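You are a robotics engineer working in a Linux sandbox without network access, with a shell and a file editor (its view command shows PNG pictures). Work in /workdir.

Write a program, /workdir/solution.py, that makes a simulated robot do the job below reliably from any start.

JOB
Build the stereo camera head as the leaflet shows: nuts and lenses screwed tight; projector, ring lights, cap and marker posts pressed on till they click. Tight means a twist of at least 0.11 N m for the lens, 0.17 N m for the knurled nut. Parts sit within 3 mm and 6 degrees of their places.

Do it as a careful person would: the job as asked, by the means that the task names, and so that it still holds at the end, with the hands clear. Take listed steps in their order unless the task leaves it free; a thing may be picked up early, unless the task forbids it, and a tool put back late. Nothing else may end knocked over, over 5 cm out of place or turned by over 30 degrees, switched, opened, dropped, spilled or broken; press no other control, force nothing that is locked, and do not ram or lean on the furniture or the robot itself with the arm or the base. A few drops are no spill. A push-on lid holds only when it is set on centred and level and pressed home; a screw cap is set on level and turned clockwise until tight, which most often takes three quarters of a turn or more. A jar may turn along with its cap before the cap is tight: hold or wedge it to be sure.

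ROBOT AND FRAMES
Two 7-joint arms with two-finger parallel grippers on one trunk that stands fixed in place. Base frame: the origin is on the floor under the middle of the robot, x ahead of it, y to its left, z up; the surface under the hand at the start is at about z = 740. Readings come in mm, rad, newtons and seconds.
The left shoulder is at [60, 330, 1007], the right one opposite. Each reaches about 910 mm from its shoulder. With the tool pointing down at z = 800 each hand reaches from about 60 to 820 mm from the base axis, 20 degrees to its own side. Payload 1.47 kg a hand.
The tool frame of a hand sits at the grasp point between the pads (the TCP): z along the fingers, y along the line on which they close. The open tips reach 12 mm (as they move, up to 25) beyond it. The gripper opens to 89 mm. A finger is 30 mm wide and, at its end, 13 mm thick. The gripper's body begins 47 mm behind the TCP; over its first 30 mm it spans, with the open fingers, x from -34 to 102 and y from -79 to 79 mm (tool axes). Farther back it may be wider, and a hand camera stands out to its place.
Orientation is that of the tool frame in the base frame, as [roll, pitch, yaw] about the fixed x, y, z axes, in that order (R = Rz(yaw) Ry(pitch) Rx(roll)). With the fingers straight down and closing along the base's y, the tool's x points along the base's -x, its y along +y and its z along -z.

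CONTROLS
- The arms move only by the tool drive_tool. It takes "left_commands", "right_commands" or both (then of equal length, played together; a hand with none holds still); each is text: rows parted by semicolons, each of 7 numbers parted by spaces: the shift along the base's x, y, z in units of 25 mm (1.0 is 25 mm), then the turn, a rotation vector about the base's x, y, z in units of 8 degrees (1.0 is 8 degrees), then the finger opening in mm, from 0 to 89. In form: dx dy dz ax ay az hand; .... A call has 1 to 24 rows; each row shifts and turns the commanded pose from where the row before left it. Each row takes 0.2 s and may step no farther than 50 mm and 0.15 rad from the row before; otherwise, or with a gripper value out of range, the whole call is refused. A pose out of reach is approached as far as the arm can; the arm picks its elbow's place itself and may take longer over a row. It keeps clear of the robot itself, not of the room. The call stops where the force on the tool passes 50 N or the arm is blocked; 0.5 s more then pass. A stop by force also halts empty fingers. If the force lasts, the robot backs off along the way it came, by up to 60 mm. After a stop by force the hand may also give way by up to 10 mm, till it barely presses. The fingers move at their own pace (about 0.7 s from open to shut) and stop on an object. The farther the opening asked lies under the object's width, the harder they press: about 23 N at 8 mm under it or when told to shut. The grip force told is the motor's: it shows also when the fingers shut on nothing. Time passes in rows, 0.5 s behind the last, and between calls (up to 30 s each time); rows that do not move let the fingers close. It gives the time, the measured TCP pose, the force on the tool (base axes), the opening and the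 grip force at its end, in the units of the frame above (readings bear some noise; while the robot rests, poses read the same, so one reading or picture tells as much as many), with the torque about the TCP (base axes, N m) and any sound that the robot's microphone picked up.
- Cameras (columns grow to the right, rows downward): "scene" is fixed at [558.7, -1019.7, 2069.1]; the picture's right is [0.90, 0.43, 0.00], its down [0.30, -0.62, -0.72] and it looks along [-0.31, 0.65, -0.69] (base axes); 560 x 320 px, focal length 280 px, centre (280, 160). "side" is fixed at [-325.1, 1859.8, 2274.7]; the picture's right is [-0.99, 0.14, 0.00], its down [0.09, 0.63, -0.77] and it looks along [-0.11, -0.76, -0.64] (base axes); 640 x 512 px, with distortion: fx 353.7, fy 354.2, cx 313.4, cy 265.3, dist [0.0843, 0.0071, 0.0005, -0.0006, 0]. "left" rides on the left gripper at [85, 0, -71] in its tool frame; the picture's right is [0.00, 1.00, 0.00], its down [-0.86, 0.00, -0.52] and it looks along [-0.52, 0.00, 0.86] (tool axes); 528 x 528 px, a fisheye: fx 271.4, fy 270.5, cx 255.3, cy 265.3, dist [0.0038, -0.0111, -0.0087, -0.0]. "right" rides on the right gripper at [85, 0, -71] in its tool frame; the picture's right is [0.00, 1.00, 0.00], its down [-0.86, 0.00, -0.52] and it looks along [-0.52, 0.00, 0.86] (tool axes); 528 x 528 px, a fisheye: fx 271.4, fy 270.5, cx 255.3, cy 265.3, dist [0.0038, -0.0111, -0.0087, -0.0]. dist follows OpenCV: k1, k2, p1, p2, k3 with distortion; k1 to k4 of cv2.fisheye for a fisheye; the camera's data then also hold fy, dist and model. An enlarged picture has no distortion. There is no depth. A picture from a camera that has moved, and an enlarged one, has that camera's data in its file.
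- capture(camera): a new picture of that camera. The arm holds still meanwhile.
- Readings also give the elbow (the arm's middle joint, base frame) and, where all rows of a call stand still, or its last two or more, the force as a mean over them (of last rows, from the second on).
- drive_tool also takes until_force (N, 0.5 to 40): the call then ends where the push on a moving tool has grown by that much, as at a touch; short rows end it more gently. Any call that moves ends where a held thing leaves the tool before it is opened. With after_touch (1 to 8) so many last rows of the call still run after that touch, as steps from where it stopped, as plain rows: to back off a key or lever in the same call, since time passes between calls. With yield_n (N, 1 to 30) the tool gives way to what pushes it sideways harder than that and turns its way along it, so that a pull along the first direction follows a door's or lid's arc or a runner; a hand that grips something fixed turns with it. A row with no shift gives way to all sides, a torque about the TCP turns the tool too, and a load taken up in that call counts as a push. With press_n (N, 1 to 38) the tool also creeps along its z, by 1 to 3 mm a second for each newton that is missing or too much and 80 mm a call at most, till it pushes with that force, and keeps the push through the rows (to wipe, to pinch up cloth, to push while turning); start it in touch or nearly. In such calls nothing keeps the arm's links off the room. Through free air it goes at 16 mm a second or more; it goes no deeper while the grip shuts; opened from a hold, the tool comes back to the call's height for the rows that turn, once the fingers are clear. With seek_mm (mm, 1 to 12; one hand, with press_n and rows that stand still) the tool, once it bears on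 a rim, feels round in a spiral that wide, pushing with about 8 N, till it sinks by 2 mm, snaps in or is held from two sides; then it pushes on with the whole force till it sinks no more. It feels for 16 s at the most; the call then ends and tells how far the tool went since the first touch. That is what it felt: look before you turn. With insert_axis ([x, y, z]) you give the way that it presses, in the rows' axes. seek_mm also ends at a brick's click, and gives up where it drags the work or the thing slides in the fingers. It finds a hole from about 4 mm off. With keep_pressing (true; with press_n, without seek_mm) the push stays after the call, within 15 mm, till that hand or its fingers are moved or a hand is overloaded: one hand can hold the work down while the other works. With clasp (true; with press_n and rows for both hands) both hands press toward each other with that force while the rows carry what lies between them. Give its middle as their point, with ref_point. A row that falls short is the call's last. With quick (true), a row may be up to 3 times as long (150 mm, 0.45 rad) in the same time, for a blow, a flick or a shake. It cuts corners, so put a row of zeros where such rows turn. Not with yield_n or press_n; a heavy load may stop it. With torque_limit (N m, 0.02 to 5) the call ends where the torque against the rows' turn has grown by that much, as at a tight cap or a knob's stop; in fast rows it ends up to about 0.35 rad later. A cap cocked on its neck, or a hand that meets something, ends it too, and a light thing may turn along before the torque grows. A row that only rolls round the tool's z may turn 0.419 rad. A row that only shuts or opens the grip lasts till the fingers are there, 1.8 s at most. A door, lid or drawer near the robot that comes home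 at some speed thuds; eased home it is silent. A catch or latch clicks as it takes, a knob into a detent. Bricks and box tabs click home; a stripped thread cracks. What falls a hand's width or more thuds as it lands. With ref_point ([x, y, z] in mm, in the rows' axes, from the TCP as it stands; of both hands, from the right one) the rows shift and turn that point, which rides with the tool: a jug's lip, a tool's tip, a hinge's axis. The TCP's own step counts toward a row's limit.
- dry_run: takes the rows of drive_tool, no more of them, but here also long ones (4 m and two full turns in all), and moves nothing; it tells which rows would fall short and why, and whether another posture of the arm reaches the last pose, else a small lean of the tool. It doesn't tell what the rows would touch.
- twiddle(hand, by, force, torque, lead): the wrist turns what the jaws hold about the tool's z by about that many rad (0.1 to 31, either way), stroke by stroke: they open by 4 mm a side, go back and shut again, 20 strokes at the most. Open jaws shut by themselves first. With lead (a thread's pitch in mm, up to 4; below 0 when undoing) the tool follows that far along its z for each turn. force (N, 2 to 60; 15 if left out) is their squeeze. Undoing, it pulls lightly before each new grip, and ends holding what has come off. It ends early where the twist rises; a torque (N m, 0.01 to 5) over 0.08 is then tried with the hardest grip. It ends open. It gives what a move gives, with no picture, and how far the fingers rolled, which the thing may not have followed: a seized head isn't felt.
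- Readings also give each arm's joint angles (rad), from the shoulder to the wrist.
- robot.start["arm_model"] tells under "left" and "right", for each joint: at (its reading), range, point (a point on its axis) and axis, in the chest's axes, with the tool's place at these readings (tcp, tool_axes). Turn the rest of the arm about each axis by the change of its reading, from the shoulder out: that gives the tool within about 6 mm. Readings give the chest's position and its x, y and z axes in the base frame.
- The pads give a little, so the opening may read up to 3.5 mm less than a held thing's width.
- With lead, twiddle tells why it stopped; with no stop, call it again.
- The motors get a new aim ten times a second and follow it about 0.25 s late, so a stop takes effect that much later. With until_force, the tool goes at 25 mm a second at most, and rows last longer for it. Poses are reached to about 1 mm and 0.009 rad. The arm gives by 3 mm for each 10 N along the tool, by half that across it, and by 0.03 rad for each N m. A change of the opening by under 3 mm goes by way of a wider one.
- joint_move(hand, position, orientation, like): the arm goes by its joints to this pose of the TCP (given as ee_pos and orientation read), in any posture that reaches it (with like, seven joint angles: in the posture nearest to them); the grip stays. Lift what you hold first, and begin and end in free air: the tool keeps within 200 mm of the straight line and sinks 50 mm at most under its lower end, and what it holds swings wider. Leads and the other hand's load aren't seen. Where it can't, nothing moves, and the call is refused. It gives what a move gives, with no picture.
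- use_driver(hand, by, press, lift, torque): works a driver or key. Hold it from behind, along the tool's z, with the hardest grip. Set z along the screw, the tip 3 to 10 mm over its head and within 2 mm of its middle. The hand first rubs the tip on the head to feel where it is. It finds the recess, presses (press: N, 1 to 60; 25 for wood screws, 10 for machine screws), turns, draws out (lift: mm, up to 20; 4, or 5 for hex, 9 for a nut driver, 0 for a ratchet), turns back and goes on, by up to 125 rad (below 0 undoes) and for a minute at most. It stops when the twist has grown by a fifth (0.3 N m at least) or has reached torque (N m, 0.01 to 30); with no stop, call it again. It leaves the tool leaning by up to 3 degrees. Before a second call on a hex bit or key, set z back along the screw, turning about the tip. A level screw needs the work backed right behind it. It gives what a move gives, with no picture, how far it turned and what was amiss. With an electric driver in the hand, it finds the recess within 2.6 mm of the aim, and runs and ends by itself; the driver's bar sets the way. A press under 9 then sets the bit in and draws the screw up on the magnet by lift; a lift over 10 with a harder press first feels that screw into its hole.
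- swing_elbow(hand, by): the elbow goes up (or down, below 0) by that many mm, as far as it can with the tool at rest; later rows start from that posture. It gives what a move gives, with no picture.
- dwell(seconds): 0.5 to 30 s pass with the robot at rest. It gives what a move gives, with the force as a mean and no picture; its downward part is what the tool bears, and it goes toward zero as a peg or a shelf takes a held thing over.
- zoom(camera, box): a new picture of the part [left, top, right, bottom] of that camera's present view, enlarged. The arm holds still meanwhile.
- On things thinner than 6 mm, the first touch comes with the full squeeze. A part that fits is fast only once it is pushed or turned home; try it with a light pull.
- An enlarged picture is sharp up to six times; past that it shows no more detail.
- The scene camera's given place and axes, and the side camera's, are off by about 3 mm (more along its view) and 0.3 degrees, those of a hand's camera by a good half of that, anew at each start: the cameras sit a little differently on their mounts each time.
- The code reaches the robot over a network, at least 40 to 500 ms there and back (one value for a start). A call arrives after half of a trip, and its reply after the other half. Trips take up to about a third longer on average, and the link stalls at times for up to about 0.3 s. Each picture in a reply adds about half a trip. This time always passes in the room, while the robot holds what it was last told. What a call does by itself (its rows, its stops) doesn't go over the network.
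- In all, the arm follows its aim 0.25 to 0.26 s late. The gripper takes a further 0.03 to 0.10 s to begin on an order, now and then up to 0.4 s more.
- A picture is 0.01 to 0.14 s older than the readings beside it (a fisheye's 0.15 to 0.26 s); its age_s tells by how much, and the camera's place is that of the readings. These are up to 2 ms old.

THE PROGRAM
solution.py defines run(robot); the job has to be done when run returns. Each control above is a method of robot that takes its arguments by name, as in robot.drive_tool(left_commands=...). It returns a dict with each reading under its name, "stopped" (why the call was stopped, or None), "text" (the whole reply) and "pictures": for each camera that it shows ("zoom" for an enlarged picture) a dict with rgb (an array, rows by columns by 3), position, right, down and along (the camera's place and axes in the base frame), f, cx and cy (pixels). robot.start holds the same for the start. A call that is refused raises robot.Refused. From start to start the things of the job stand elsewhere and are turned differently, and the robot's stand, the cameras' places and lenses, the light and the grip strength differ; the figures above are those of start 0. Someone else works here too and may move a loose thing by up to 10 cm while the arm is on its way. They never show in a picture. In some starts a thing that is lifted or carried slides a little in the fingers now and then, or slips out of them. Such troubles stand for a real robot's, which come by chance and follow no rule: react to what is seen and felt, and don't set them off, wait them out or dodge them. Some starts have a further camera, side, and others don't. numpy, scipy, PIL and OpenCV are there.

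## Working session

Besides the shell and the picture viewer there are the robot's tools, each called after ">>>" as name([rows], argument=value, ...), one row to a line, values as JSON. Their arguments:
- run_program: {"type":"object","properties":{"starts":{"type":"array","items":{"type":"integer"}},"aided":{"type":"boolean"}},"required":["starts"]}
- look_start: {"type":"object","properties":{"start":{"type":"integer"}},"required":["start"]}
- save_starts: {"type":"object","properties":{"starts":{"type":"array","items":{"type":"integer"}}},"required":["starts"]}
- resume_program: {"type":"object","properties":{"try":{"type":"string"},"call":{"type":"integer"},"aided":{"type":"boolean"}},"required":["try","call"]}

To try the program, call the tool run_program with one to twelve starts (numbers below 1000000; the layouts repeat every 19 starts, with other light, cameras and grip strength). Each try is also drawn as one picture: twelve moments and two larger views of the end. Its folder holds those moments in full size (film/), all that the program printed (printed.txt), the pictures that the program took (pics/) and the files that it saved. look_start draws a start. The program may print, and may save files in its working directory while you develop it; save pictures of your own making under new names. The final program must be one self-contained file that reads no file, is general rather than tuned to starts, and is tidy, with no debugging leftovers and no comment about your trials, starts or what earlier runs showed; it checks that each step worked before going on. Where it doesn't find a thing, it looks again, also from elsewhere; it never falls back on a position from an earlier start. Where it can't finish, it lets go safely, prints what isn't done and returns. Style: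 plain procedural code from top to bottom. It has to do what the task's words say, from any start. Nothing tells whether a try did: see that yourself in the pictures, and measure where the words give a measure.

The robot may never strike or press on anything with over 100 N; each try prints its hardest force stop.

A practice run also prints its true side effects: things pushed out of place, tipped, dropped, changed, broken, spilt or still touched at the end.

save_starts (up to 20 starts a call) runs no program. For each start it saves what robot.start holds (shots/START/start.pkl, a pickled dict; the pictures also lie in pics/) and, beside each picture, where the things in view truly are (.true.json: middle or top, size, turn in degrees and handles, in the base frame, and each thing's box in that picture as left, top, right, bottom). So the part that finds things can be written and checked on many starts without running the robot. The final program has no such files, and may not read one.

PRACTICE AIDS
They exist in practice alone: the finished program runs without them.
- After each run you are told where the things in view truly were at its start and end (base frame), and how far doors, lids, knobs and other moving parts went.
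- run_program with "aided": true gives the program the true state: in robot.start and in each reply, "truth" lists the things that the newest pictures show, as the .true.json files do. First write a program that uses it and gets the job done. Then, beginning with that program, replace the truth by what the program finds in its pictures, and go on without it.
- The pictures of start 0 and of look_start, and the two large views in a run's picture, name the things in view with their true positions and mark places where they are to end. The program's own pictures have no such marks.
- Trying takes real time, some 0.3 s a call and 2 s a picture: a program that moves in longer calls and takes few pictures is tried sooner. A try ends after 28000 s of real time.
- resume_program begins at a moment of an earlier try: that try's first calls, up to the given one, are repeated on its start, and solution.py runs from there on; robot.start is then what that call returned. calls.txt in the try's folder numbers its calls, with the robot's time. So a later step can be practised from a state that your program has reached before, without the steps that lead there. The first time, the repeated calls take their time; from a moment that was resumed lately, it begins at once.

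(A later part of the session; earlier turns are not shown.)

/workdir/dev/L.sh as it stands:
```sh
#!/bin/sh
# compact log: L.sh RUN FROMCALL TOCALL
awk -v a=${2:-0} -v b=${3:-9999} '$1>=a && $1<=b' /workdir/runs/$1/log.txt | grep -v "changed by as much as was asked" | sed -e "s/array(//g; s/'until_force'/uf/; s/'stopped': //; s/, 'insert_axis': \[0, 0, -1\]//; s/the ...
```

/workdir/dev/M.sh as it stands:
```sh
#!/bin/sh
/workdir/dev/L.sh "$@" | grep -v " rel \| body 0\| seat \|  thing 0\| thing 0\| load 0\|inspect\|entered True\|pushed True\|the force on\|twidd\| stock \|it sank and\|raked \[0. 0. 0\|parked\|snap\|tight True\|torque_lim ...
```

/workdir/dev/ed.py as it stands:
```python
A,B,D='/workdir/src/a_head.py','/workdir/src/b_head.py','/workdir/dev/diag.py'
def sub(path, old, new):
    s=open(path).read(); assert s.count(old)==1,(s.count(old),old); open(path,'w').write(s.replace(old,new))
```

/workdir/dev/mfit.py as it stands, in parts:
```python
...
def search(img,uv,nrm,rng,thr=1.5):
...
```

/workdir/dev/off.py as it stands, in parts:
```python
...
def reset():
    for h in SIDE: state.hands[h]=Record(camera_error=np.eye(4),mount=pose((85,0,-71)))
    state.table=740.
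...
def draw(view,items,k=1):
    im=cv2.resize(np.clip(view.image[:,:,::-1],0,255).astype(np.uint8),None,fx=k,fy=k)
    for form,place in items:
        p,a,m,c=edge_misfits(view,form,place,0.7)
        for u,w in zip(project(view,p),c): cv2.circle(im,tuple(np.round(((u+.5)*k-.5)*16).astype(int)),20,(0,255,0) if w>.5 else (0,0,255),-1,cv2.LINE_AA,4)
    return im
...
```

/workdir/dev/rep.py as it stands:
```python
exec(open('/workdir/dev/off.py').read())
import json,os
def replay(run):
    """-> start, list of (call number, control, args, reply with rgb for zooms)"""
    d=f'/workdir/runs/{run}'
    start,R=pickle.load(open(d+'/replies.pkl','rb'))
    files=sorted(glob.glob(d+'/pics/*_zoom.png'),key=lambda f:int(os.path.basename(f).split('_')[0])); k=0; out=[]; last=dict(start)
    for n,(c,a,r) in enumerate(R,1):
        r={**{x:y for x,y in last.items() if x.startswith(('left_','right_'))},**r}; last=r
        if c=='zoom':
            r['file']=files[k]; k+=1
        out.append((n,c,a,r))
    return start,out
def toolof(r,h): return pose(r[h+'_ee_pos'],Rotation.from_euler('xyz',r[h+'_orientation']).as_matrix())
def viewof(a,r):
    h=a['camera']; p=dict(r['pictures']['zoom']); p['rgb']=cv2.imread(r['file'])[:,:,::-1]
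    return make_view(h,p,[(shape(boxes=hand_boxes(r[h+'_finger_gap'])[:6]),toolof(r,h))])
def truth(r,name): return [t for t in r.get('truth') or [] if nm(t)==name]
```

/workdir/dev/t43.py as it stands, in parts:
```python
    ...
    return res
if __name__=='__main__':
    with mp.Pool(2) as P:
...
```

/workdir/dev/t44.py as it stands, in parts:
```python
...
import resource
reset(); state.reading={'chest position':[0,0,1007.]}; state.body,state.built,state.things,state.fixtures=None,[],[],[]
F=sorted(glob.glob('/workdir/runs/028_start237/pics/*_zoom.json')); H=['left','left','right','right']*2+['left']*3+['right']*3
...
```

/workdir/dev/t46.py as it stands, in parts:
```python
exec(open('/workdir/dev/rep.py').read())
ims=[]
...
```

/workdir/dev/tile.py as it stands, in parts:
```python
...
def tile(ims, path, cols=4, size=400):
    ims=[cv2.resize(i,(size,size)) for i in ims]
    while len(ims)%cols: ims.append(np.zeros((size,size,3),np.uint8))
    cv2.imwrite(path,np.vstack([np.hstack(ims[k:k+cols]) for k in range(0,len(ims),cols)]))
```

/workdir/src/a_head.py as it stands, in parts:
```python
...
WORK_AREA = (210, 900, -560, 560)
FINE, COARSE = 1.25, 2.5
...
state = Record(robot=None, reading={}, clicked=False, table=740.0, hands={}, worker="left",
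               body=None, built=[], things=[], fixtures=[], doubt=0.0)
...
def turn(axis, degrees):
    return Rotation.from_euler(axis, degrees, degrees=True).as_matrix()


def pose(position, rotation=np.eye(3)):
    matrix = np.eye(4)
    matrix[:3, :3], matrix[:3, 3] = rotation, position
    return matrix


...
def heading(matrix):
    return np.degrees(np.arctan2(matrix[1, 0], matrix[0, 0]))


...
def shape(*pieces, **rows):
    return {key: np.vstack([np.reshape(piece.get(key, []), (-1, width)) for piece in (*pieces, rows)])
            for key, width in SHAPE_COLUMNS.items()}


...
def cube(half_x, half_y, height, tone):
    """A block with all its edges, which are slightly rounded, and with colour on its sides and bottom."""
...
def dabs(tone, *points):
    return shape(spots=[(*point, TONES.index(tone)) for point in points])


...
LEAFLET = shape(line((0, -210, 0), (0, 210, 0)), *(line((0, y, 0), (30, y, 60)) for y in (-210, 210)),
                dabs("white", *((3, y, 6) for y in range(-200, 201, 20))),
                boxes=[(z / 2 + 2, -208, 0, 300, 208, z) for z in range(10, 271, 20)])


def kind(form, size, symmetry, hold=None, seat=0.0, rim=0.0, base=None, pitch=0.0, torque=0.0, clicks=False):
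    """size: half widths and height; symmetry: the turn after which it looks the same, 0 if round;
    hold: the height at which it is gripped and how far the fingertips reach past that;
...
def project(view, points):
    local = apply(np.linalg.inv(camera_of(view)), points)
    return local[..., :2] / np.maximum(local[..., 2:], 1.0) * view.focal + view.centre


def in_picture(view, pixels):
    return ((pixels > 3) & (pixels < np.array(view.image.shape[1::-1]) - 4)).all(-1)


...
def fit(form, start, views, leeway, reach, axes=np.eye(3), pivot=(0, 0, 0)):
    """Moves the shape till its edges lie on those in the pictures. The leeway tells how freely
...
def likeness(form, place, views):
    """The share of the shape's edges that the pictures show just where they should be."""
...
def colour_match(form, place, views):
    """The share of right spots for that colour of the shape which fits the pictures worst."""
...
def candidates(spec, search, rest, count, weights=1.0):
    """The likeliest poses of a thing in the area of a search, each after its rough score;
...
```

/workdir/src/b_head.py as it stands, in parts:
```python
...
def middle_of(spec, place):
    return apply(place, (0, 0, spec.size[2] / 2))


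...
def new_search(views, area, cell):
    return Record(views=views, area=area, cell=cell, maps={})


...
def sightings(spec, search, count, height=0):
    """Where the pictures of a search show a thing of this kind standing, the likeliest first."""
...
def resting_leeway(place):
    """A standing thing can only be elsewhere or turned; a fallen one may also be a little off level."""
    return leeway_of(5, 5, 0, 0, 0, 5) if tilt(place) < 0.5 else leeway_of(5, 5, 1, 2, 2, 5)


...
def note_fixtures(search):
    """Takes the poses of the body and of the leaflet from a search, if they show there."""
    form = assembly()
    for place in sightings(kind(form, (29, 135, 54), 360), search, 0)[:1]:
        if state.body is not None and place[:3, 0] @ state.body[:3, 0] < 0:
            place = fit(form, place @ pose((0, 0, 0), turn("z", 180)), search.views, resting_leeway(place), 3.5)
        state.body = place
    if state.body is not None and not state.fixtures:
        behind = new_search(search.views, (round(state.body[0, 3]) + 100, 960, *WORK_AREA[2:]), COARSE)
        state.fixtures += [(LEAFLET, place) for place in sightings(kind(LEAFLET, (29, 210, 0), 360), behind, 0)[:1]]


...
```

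View /workdir/v/a.png

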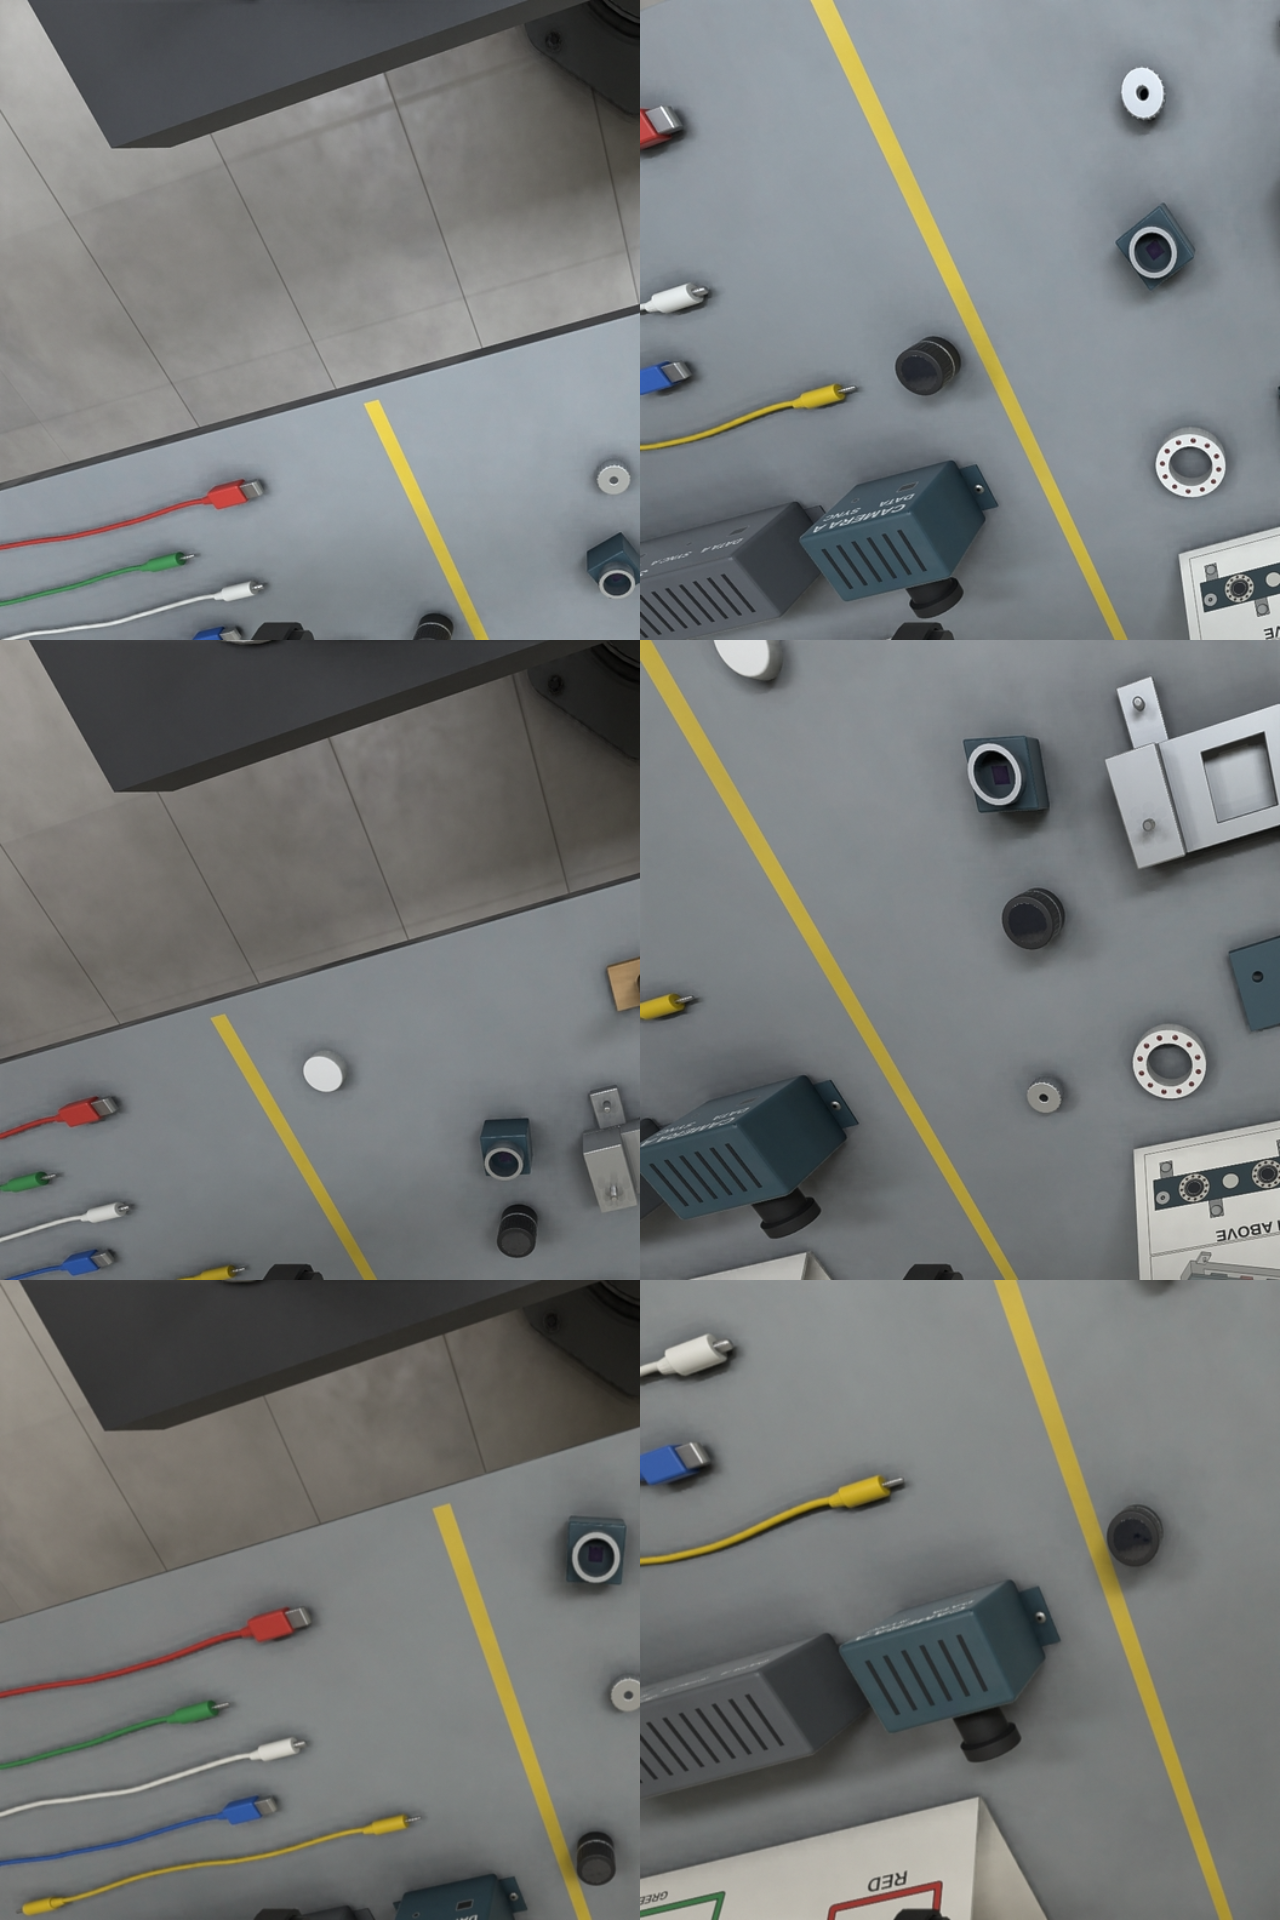

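```bash
cd /workdir; export OMP_NUM_THREADS=1 OPENBLAS_NUM_THREADS=1; cat > /tmp/e1.py <<'E'
exec(open('/workdir/dev/ed.py').read())
sub(A,'''                boxes=[(z / 2 + 2, -208, 0, 300, 208, z) for z in range(10, 271, 20)])
''','''                boxes=[(z / 2 + 2, -208, 0, 300, 208, z) for z in range(10, 271, 20)])
# The camera of the next workplace, with its lens and with the hub beside it.
NEIGHBOUR = shape(cube(30, 44, 82, "teal"), dabs("teal", *product((-22, 22), (-36, 36), (82,))),
                  dabs("dark", (45, 0, 62), (55, 0, 62)), boxes=[(30, -22, 20, 80, 22, 60), (-32, -300, 0, 32, -66, 82)])
''')
sub(B,'''        behind = new_search(search.views, (round(state.body[0, 3]) + 100, 960, *WORK_AREA[2:]), COARSE)
        state.fixtures += [(LEAFLET, place) for place in sightings(kind(LEAFLET, (29, 210, 0), 360), behind, 0)[:1]]
''','''        behind = new_search(search.views, (round(state.body[0, 3]) + 80, 960, -680, 680), COARSE)
        for spec in kind(LEAFLET, (29, 210, 0), 360), kind(NEIGHBOUR, (30, 44, 82), 360):
            state.fixtures += [(spec.shape, place) for place in sightings(spec, behind, 0)[:1]]
''')
sub(B,'"""Takes the poses of the body and of the leaflet from a search, if they show there."""','"""Takes the poses of the body and of what stands behind it from a search, if they show there."""')
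E
python3 /tmp/e1.py; cat > dev/t47.py <<'E'
exec(open('/workdir/dev/rep.py').read())
import multiprocessing as mp
def job(run):
    start,R=replay(run); reset(); state.reading={'chest position':[0,0,1007.]}
    Z=[(a,r) for n,k,a,r in R if k=='zoom'][:8]
    V=[viewof(a,r) for a,r in Z]
    b=[t for a,r in Z for t in truth(r,'body')][0]['centre']
    S=new_search(V,(round(b[0])+80,960,-680,680),COARSE); spec=kind(NEIGHBOUR,(30,44,82),360); t0=time.time(); out=[]
    for rough,guess in candidates(spec,S,np.eye(4),4):
        views=[v for v in V if in_picture(v,project(v,middle_of(spec,guess)))]
        if views:
            p=fit(spec.shape,guess,views,resting_leeway(guess),3.5)
            l,c=likeness(spec.shape,p,views),colour_match(spec.shape,p,views)
            out.append(f"{rough*l*c:.2f}({rough:.2f} {l:.2f} {c:.2f}) {(p[:2,3]-b[:2]).round()} {heading(p):.0f}")
    im=draw(V[6],[(NEIGHBOUR,pose((b[0]+131,b[1]-477,740)))],1)
    L=sightings(kind(LEAFLET,(29,210,0),360),S,0)[:1]
    return f"{run} {b[:2]} {time.time()-t0:.0f}s leaf {[(p[:2,3]-b[:2]).round() for p in L]} "+' | '.join(out[:2]),im
if __name__=='__main__':
    runs=[os.path.basename(os.path.dirname(f)) for f in sorted(glob.glob('/workdir/runs/02[78]_*/replies.pkl'))]; ims=[]
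    with mp.Pool(2) as P:
        for r,im in P.imap(job,runs): print(r,flush=True); ims.append(im)
    tile(ims[:6],'/workdir/v/a.png',3,528)
E
python3 dev/t47.py
```

```text
027_start190 [595.0, -10.0] 2s leaf [array([254.,  34.])] 0.13(0.33 0.56 0.69) [ 131. -480.] -180 | 0.03(0.33 0.28 0.32) [ 109. -408.] -90
027_start193 [595.0, 40.0] 3s leaf [array([247., -17.])] 0.27(0.47 0.56 1.00) [ 133. -478.] -180 | 0.02(0.31 0.19 0.43) [ 83. 118.] -166
027_start195 [495.0, 90.0] 3s leaf [array([ 266., -153.])] 0.49(0.70 0.70 1.00) [ 131. -476.] 1 | 0.07(0.32 0.30 0.75) [ 131. -450.] -0
027_start197 [495.0, 90.0] 3s leaf [array([282., -33.])] 0.49(0.71 0.69 1.00) [ 134. -479.] 1 | 0.06(0.29 0.30 0.75) [ 134. -454.] -0
027_start198 [545.0, 40.0] 2s leaf [array([286.,   2.])] 0.54(0.75 0.72 1.00) [ 132. -478.] 1 | 0.05(0.35 0.20 0.75) [ 118. -430.] -90
027_start199 [545.0, 40.0] 2s leaf [array([281.,  50.])] 0.48(0.78 0.62 1.00) [ 131. -480.] 1 | 0.04(0.36 0.24 0.47) [ 131. -446.] -0
027_start202 [545.0, 40.0] 2s leaf [array([275., -40.])] 0.48(0.74 0.65 1.00) [ 131. -481.] 0 | 0.08(0.35 0.29 0.75) [ 131. -455.] -0
027_start203 [545.0, 40.0] 2s leaf [array([212., 105.])] 0.47(0.77 0.61 1.00) [ 129. -481.] 1 | 0.04(0.35 0.23 0.43) [ 130. -448.] -0
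027_start204 [545.0, -10.0] 2s leaf [array([277.,   4.])] 0.57(0.77 0.74 1.00) [ 131. -477.] 1 | 0.05(0.33 0.20 0.75) [ 117. -420.] -90
027_start205 [545.0, 40.0] 2s leaf [array([244.,  -6.])] 0.43(0.70 0.61 1.00) [ 131. -475.] 1 | 0.06(0.33 0.26 0.75) [ 131. -449.] -1
027_start206 [595.0, -10.0] 2s leaf [array([ 226., -103.])] 0.10(0.32 0.48 0.67) [ 129. -477.] -180 | 0.00(0.30 0.24 0.05) [ 108. -405.] -90
027_start207 [595.0, 40.0] 2s leaf [array([268.,   3.])] 0.29(0.60 0.48 1.00) [ 130. -480.] -180 | 0.05(0.33 0.19 0.75) [ 130. -446.] -179
028_start210 [545.0, -10.0] 2s leaf [array([226., -86.])] 0.57(0.78 0.73 1.00) [ 129. -480.] 1 | 0.04(0.31 0.19 0.73) [ 116. -423.] -90
028_start211 [495.0, -110.0] 3s leaf [array([241.,   4.])] 0.46(0.65 0.72 1.00) [ 130. -477.] 0 | 0.07(0.33 0.30 0.75) [ 130. -439.] -1
028_start213 [445.0, 90.0] 3s leaf [array([290., -43.])] 0.46(0.79 0.58 1.00) [ 130. -479.] 1 | 0.08(0.35 0.31 0.75) [ 129. -453.] -1
028_start215 [495.0, -10.0] 3s leaf [array([259.,  52.])] 0.51(0.76 0.66 1.00) [ 131. -474.] 1 | 0.07(0.34 0.28 0.75) [ 131. -440.] -0
028_start219 [445.0, -10.0] 3s leaf [array([262., -42.])] 0.43(0.79 0.55 1.00) [ 129. -480.] -0 | 0.08(0.40 0.28 0.75) [ 129. -455.] -0
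028_start220 [495.0, 40.0] 3s leaf [array([264.,  72.])] 0.56(0.78 0.72 1.00) [ 131. -477.] 1 | 0.06(0.40 0.28 0.57) [ 131. -443.] -0
028_start227 [495.0, -110.0] 3s leaf [array([321., -66.])] 0.53(0.72 0.74 1.00) [ 133. -477.] 1 | 0.08(0.34 0.30 0.75) [ 133. -444.] -1
028_start228 [595.0, -10.0] 2s leaf [array([258.,  33.])] 0.12(0.36 0.54 0.62) [ 131. -478.] -179 | 0.00(0.33 0.23 0.02) [ 110. -405.] -92
028_start231 [595.0, 40.0] 2s leaf [array([245., -26.])] 0.30(0.55 0.55 1.00) [ 133. -480.] -179 | 0.06(0.30 0.24 0.75) [ 133. -445.] 180
028_start242 [545.0, -10.0] 2s leaf [array([278.,   3.])] 0.52(0.79 0.66 1.00) [ 132. -480.] 0 | 0.06(0.31 0.28 0.75) [ 133. -445.] -1
028_start245 [595.0, 40.0] 2s leaf [array([270.,   7.])] 0.38(0.64 0.59 1.00) [ 133. -481.] -179 | 0.07(0.32 0.30 0.75) [ 133. -445.] 179
```

```bash
cd /workdir; export OMP_NUM_THREADS=1 OPENBLAS_NUM_THREADS=1; cat > /tmp/e1.py <<'E'
exec(open('/workdir/dev/ed.py').read())
sub(A,'''# The camera of the next workplace, with its lens and with the hub beside it.
NEIGHBOUR = shape(cube(30, 44, 82, "teal"), dabs("teal", *product((-22, 22), (-36, 36), (82,))),
                  dabs("dark", (45, 0, 62), (55, 0, 62)), boxes=[(30, -22, 20, 80, 22, 60), (-32, -300, 0, 32, -66, 82)])
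''','''# The camera of the next workplace, with its lens, which faces away from the robot, and the hub beside it.
NEIGHBOUR = shape(cube(44, 30, 82, "teal"), dabs("teal", *product((-36, 36), (-22, 22), (82,))),
                  boxes=[(-22, -80, 20, 22, -30, 64), (-300, -32, 0, -66, 32, 82)])
''')
sub(B,'kind(NEIGHBOUR, (30, 44, 82), 360)','kind(NEIGHBOUR, (44, 30, 82), 180)')
sub('/workdir/dev/t47.py','(30,44,82),360','(44,30,82),180')
sub('/workdir/dev/t47.py','b[1]-477,740))','b[1]-477,740),turn("z",90))')
E
python3 /tmp/e1.py; python3 dev/t47.py | cut -c1-140 | sed 's/leaf.*\])\]//'; dev/M.sh 028_start210 255 400 260 | head -70
```

```text
027_start190 [595.0, -10.0] 2s  0.04(0.45 0.14 0.73) [ 97. -82.] 90 | 0.04(0.44 0.11 0.84) [ 97. 122.] 90
027_start193 [595.0, 40.0] 2s  0.12(0.60 0.19 1.00) [ 83. 118.] 104 | 0.14(0.47 0.29 1.00) [ 119. -464.] 1
027_start195 [495.0, 90.0] 2s  0.49(0.70 0.70 1.00) [ 131. -476.] 91 | 0.03(0.43 0.09 0.74) [107. 160.] 88
027_start197 [495.0, 90.0] 2s  0.48(0.71 0.69 1.00) [ 134. -479.] 91 | 0.05(0.28 0.37 0.50) [ 133. -534.] 89
027_start198 [545.0, 40.0] 2s  0.53(0.74 0.72 1.00) [ 132. -478.] 91 | 0.03(0.40 0.12 0.66) [ 144. -226.] 91
027_start199 [545.0, 40.0] 2s  0.47(0.76 0.62 1.00) [ 131. -480.] 91 | 0.04(0.49 0.10 0.80) [151. 140.] 62
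027_start202 [545.0, 40.0] 1s  0.47(0.72 0.65 1.00) [ 131. -481.] 90 | 0.02(0.36 0.09 0.67) [138.  57.] 105
027_start203 [545.0, 40.0] 2s  0.46(0.75 0.61 1.00) [ 129. -481.] 91 | 0.06(0.50 0.16 0.77) [ 90. 104.] 104
027_start204 [545.0, -10.0] 2s  0.56(0.76 0.74 1.00) [ 131. -477.] 91 | 0.07(0.50 0.20 0.69) [ 147. -110.] 93
027_start205 [545.0, 40.0] 2s  0.43(0.69 0.61 1.00) [ 131. -475.] 91 | 0.04(0.39 0.13 0.80) [114. 125.] 90
027_start206 [595.0, -10.0] 2s  0.05(0.57 0.13 0.75) [  94. -155.] 93 | 0.04(0.40 0.23 0.40) [ 98. -15.] 89
027_start207 [595.0, 40.0] 2s  0.35(0.61 0.58 1.00) [ 132. -481.] 90 | 0.04(0.48 0.14 0.54) [ 123. -154.] 88
028_start210 [545.0, -10.0] 2s  0.56(0.76 0.73 1.00) [ 129. -480.] 91 | 0.03(0.40 0.11 0.80) [ 111. -134.] 90
028_start211 [495.0, -110.0] 2s  0.47(0.65 0.72 1.00) [ 130. -477.] 90 | 0.08(0.36 0.22 1.00) [ 120. -417.] 105
028_start213 [445.0, 90.0] 2s  0.45(0.77 0.58 1.00) [ 130. -479.] 91 | 0.07(0.40 0.24 0.75) [ 129. -436.] 91
028_start215 [495.0, -10.0] 2s  0.49(0.74 0.66 1.00) [ 131. -474.] 91 | 0.05(0.39 0.16 0.80) [152. 158.] 90
028_start219 [445.0, -10.0] 3s  0.43(0.77 0.55 1.00) [ 129. -480.] 90 | 0.06(0.38 0.15 1.00) [ 126. -438.] 105
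028_start220 [495.0, 40.0] 2s  0.55(0.77 0.72 1.00) [ 131. -477.] 91 | 0.05(0.45 0.16 0.71) [137.  85.] 93
028_start227 [495.0, -110.0] 2s  0.53(0.71 0.74 1.00) [ 133. -477.] 91 | 0.05(0.39 0.17 0.80) [128. -80.] 90
028_start228 [595.0, -10.0] 2s  0.06(0.53 0.17 0.71) [ 99. 119.] 90 | 0.04(0.49 0.11 0.72) [101. -82.] 93
028_start231 [595.0, 40.0] 2s  0.30(0.56 0.54 1.00) [ 133. -480.] 90 | 0.05(0.56 0.18 0.50) [ 86. 121.] 102
028_start242 [545.0, -10.0] 3s  0.51(0.77 0.66 1.00) [ 132. -480.] 90 | 0.07(0.49 0.15 1.00) [ 145. -112.] 94
028_start245 [595.0, 40.0] 2s  0.37(0.64 0.58 1.00) [ 132. -480.] 90 | 0.05(0.46 0.11 0.95) [ 118. -152.] 90
 257 689 drive {} {'the held thing left the tool'} [568.7, -414.3, 852.4] F [-0.2, 0.6, 0.5] gap 22.2
 258 692 !! back off the lens slipped out of the fingers score 0.83 [([619.0, 255.0, 759.0], 0), ([604.0, -433.0, 756.0], 90)]
 279 746 hunt lens [ 419. 719. -564. -264.] [(0.49, [607, -434, 756], 106), (0.48, [605, -433, 756], 90), (0.35, [604, -431, 760], 35), (0.33, [623, -441, 757], 95), (0.3, [685, -271, 768], 56)] truth [([619.0, 255.0, 759.0], 0), ([604.0, -433.0, 756.0], 90)] 
 286 772 examined lens 0.37 [ 606.7 -433.6 757.1] tilt 79 E [-2.7 0.6 -1.1] yaw -115.0 tilt 90 cpu 3
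 293 796 examined lens 0.16 [ 695. -258.9 757.4] tilt 167 E [ -91. -174.1 -1.4] yaw -115.0 tilt 90 cpu 3
 300 818 examined lens 0.17 [ 695.9 -259. 760. ] tilt 161 E [ -91.9 -174. -4. ] yaw -115.0 tilt 90 cpu 3
 300 818 hunt lens [ 210 900 -560 560] [(0.69, [605, -436, 751], 88), (0.44, [597, -428, 760], 32), (0.41, [597, -429, 759], 150), (0.37, [611, -435, 759], 25), (0.36, [603, -429, 759], 112)] truth [([619.0, 255.0, 759.0], 0), ([604.0, -433.0, 756.0], 90)] cpu
 307 853 examined lens 0.73 [ 604.3 -432.7 756.5] tilt 89 E [-0.3 -0.3 -0.5] yaw -115.0 tilt 90 cpu 3
 307 853 plan ('right', 68, (0.0, 60.0, -6.0, 1.0), 'tilt', 89, 0, 'at', [ 586.6, -424.5, 756.2]), 'yaw', 155, '->', -90, 48, 48)
 309 868 !! back off the lens is not where it was score 0.18 [([619.0, 255.0, 759.0], 0), ([604.0, -433.0, 756.0], 90)]
 330 927 hunt lens [ 437. 737. -574. -274.] [(0.37, [606, -433, 757], 80), (0.34, [617, -439, 754], 9), (0.34, [604, -431, 761], 36), (0.29, [619, -440, 756], 151), (0.28, [619, -441, 753], 24)] truth [([619.0, 255.0, 759.0], 0), ([604.0, -433.0, 756.0], 90)] 
 337 955 examined lens 0.5 [ 608.7 -434.8 756.9] tilt 89 E [-4.7 1.8 -0.9] yaw -115.0 tilt 90 cpu 3
 337 955 hunt lens [ 210 900 -560 560] [(0.67, [606, -436, 751], 89), (0.47, [603, -431, 759], 108), (0.45, [597, -427, 761], 31), (0.45, [598, -428, 759], 150), (0.45, [611, -437, 756], 24)] truth [([619.0, 255.0, 759.0], 0), ([604.0, -433.0, 756.0], 90)] cpu
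 344 986 examined lens 0.74 [ 604.2 -432.7 756.4] tilt 89 E [-0.2 -0.3 -0.4] yaw -115.0 tilt 90 cpu 3
 344 986 plan ('right', 64, (0.0, 67.5, 0.0, 1.0), 'tilt', 89, 10, 'at', [ 586.6, -424.4, 756.1]), 'yaw', 155, '->', -90, 48, 48)
 346 1000 !! back off the lens is not where it was score 0.19 [([619.0, 255.0, 759.0], 0), ([604.0, -433.0, 756.0], 90)]
 370 1072 examined lens 0.39 [ 604.9 -433.1 756.2] tilt 91 E [-0.9 0.1 -0.2] yaw -115.0 tilt 90 cpu 3
 377 1094 hunt lens [ 437. 737. -574. -274.] [(0.39, [606, -433, 756], 81), (0.35, [604, -431, 760], 36), (0.34, [617, -439, 753], 8), (0.32, [619, -441, 754], 27), (0.3, [623, -442, 757], 95)] truth [([619.0, 255.0, 759.0], 0), ([604.0, -433.0, 756.0], 90)] c
 384 1117 examined lens 0.53 [ 608.8 -434.8 756.7] tilt 90 E [-4.8 1.8 -0.7] yaw -115.0 tilt 90 cpu 3
 384 1117 plan ('right', 166, (0.0, -90.0, -6.0, 1.0), 'tilt', 90, 90, 'at', [ 626.4, -443. , 756.8]), 'yaw', 155, '->', -90, 48, 48)
 386 1135 !! back off the lens is not where it was score 0.46 [([619.0, 255.0, 759.0], 0), ([604.0, -433.0, 756.0], 90)]
```

```bash
cd /workdir; export OMP_NUM_THREADS=1 OPENBLAS_NUM_THREADS=1; sed -e 's/spec=kind(NEIGHBOUR,(44,30,82),180)/spec=kind(LEAFLET,(29,210,0),360)/' dev/t47.py > /tmp/t47b.py; python3 /tmp/t47b.py | cut -c1-140 | sed 's/leaf.*\])\]//'
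```

```text
027_start190 [595.0, -10.0] 2s  0.37(0.77 0.48 1.00) [254.  34.] 3 | 0.25(0.67 0.40 0.96) [252.  60.] 3
027_start193 [595.0, 40.0] 3s  0.39(0.75 0.52 0.98) [247. -17.] 3 | 0.24(0.70 0.37 0.90) [250. -50.] 3
027_start195 [495.0, 90.0] 3s  0.30(0.85 0.35 1.00) [ 261. -121.] 9 | 0.29(0.76 0.40 0.98) [257. -93.] 9
027_start197 [495.0, 90.0] 3s  0.63(0.99 0.64 1.00) [282. -33.] -3 | 0.46(0.88 0.53 0.98) [283.  -5.] -3
027_start198 [545.0, 40.0] 3s  0.69(0.99 0.70 1.00) [286.   2.] 3 | 0.54(0.91 0.63 0.95) [287. -28.] 3
027_start199 [545.0, 40.0] 3s  0.72(0.93 0.77 1.00) [281.  50.] -0 | 0.42(0.85 0.52 0.95) [281.  21.] -0
027_start202 [545.0, 40.0] 2s  0.60(0.98 0.61 1.00) [275. -40.] 2 | 0.43(0.87 0.52 0.96) [276. -80.] 2
027_start203 [545.0, 40.0] 2s  0.53(0.90 0.59 1.00) [212. 105.] -1 | 0.31(0.80 0.41 0.94) [211.  70.] -1
027_start204 [545.0, -10.0] 2s  0.73(0.95 0.77 0.99) [277.   4.] -1 | 0.52(0.86 0.62 0.97) [277.  30.] -1
027_start205 [545.0, 40.0] 3s  0.62(0.83 0.74 1.00) [244.  -6.] 5 | 0.41(0.78 0.53 0.98) [242.  20.] 5
027_start206 [595.0, -10.0] 2s  0.66(0.93 0.71 1.00) [ 226. -103.] 2 | 0.43(0.82 0.56 0.94) [225. -75.] 2
027_start207 [595.0, 40.0] 3s  0.62(0.90 0.69 1.00) [268.   3.] -7 | 0.40(0.82 0.54 0.90) [264. -27.] -7
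028_start210 [545.0, -10.0] 3s  0.42(0.77 0.55 1.00) [226. -86.] 2 | 0.22(0.67 0.35 0.95) [224. -52.] 2
028_start211 [495.0, -110.0] 3s  0.53(0.99 0.53 1.00) [241.   4.] -3 | 0.32(0.85 0.38 1.00) [239. -29.] -3
028_start213 [445.0, 90.0] 3s  0.49(0.99 0.49 1.00) [290. -43.] -0 | 0.31(0.91 0.36 0.95) [290. -70.] -0
028_start215 [495.0, -10.0] 3s  0.50(0.98 0.51 1.00) [259.  52.] -6 | 0.32(0.88 0.37 0.98) [262.  76.] -6
028_start219 [445.0, -10.0] 4s  0.57(0.96 0.59 1.00) [262. -42.] -6 | 0.33(0.87 0.40 0.95) [266. -15.] -6
028_start220 [495.0, 40.0] 4s  0.70(0.99 0.71 1.00) [264.  72.] 1 | 0.53(0.88 0.60 1.00) [264. 104.] 1
028_start227 [495.0, -110.0] 3s  0.40(0.80 0.50 1.00) [218. -47.] -3 | 0.47(0.79 0.60 1.00) [321. -66.] -3
028_start228 [595.0, -10.0] 3s  0.61(0.93 0.66 0.99) [258.  33.] 2 | 0.34(0.80 0.46 0.93) [256.  70.] 2
028_start231 [595.0, 40.0] 3s  0.37(0.72 0.51 1.00) [245. -26.] 3 | 0.22(0.65 0.35 0.97) [246.   2.] 6
028_start242 [545.0, -10.0] 3s  0.77(0.95 0.82 1.00) [278.   3.] -1 | 0.56(0.85 0.68 0.98) [278.  25.] -1
028_start245 [595.0, 40.0] 3s  0.42(0.80 0.53 0.99) [270.   7.] -6 | 0.34(0.70 0.54 0.90) [263. -30.] -7
```

```bash
cd /workdir; export OMP_NUM_THREADS=1 OPENBLAS_NUM_THREADS=1; grep leaflet runs/028_start227/log.txt runs/027_start195/log.txt; cat > /tmp/t48.py <<'E'
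exec(open('/workdir/dev/rep.py').read())
ims=[]
for run in ('028_start227','027_start195'):
    start,R=replay(run); reset(); state.reading={'chest position':[0,0,1007.]}
    Z=[(a,r) for n,k,a,r in R if k=='zoom'][:8]
    V=[viewof(a,r) for a,r in Z]
    b=[t for a,r in Z for t in truth(r,'body')][0]['centre']
    S=new_search(V,(round(b[0])+80,960,-680,680),COARSE)
    L=sightings(kind(LEAFLET,(29,210,0),360),S,0); print([(p[:2,3]-b[:2]).round() for p in L])
    for k in (4,6,7): ims.append(draw(V[k],[(LEAFLET,p) for p in L[:2]],1))
tile(ims,'/workdir/v/a.png',3,528)
E
python3 /tmp/t48.py
```

```text
runs/028_start227/log.txt:  15    20   leaflet [(array([ 816.3, -176.4]), -3)]
runs/027_start195/log.txt:  15    24   leaflet [(array([752.6, -26.4]), 8)]
[array([321., -66.]), array([218., -47.]), array([216., -20.])]
[array([ 266., -153.]), array([ 261., -121.]), array([257., -93.]), array([250., -65.])]
```

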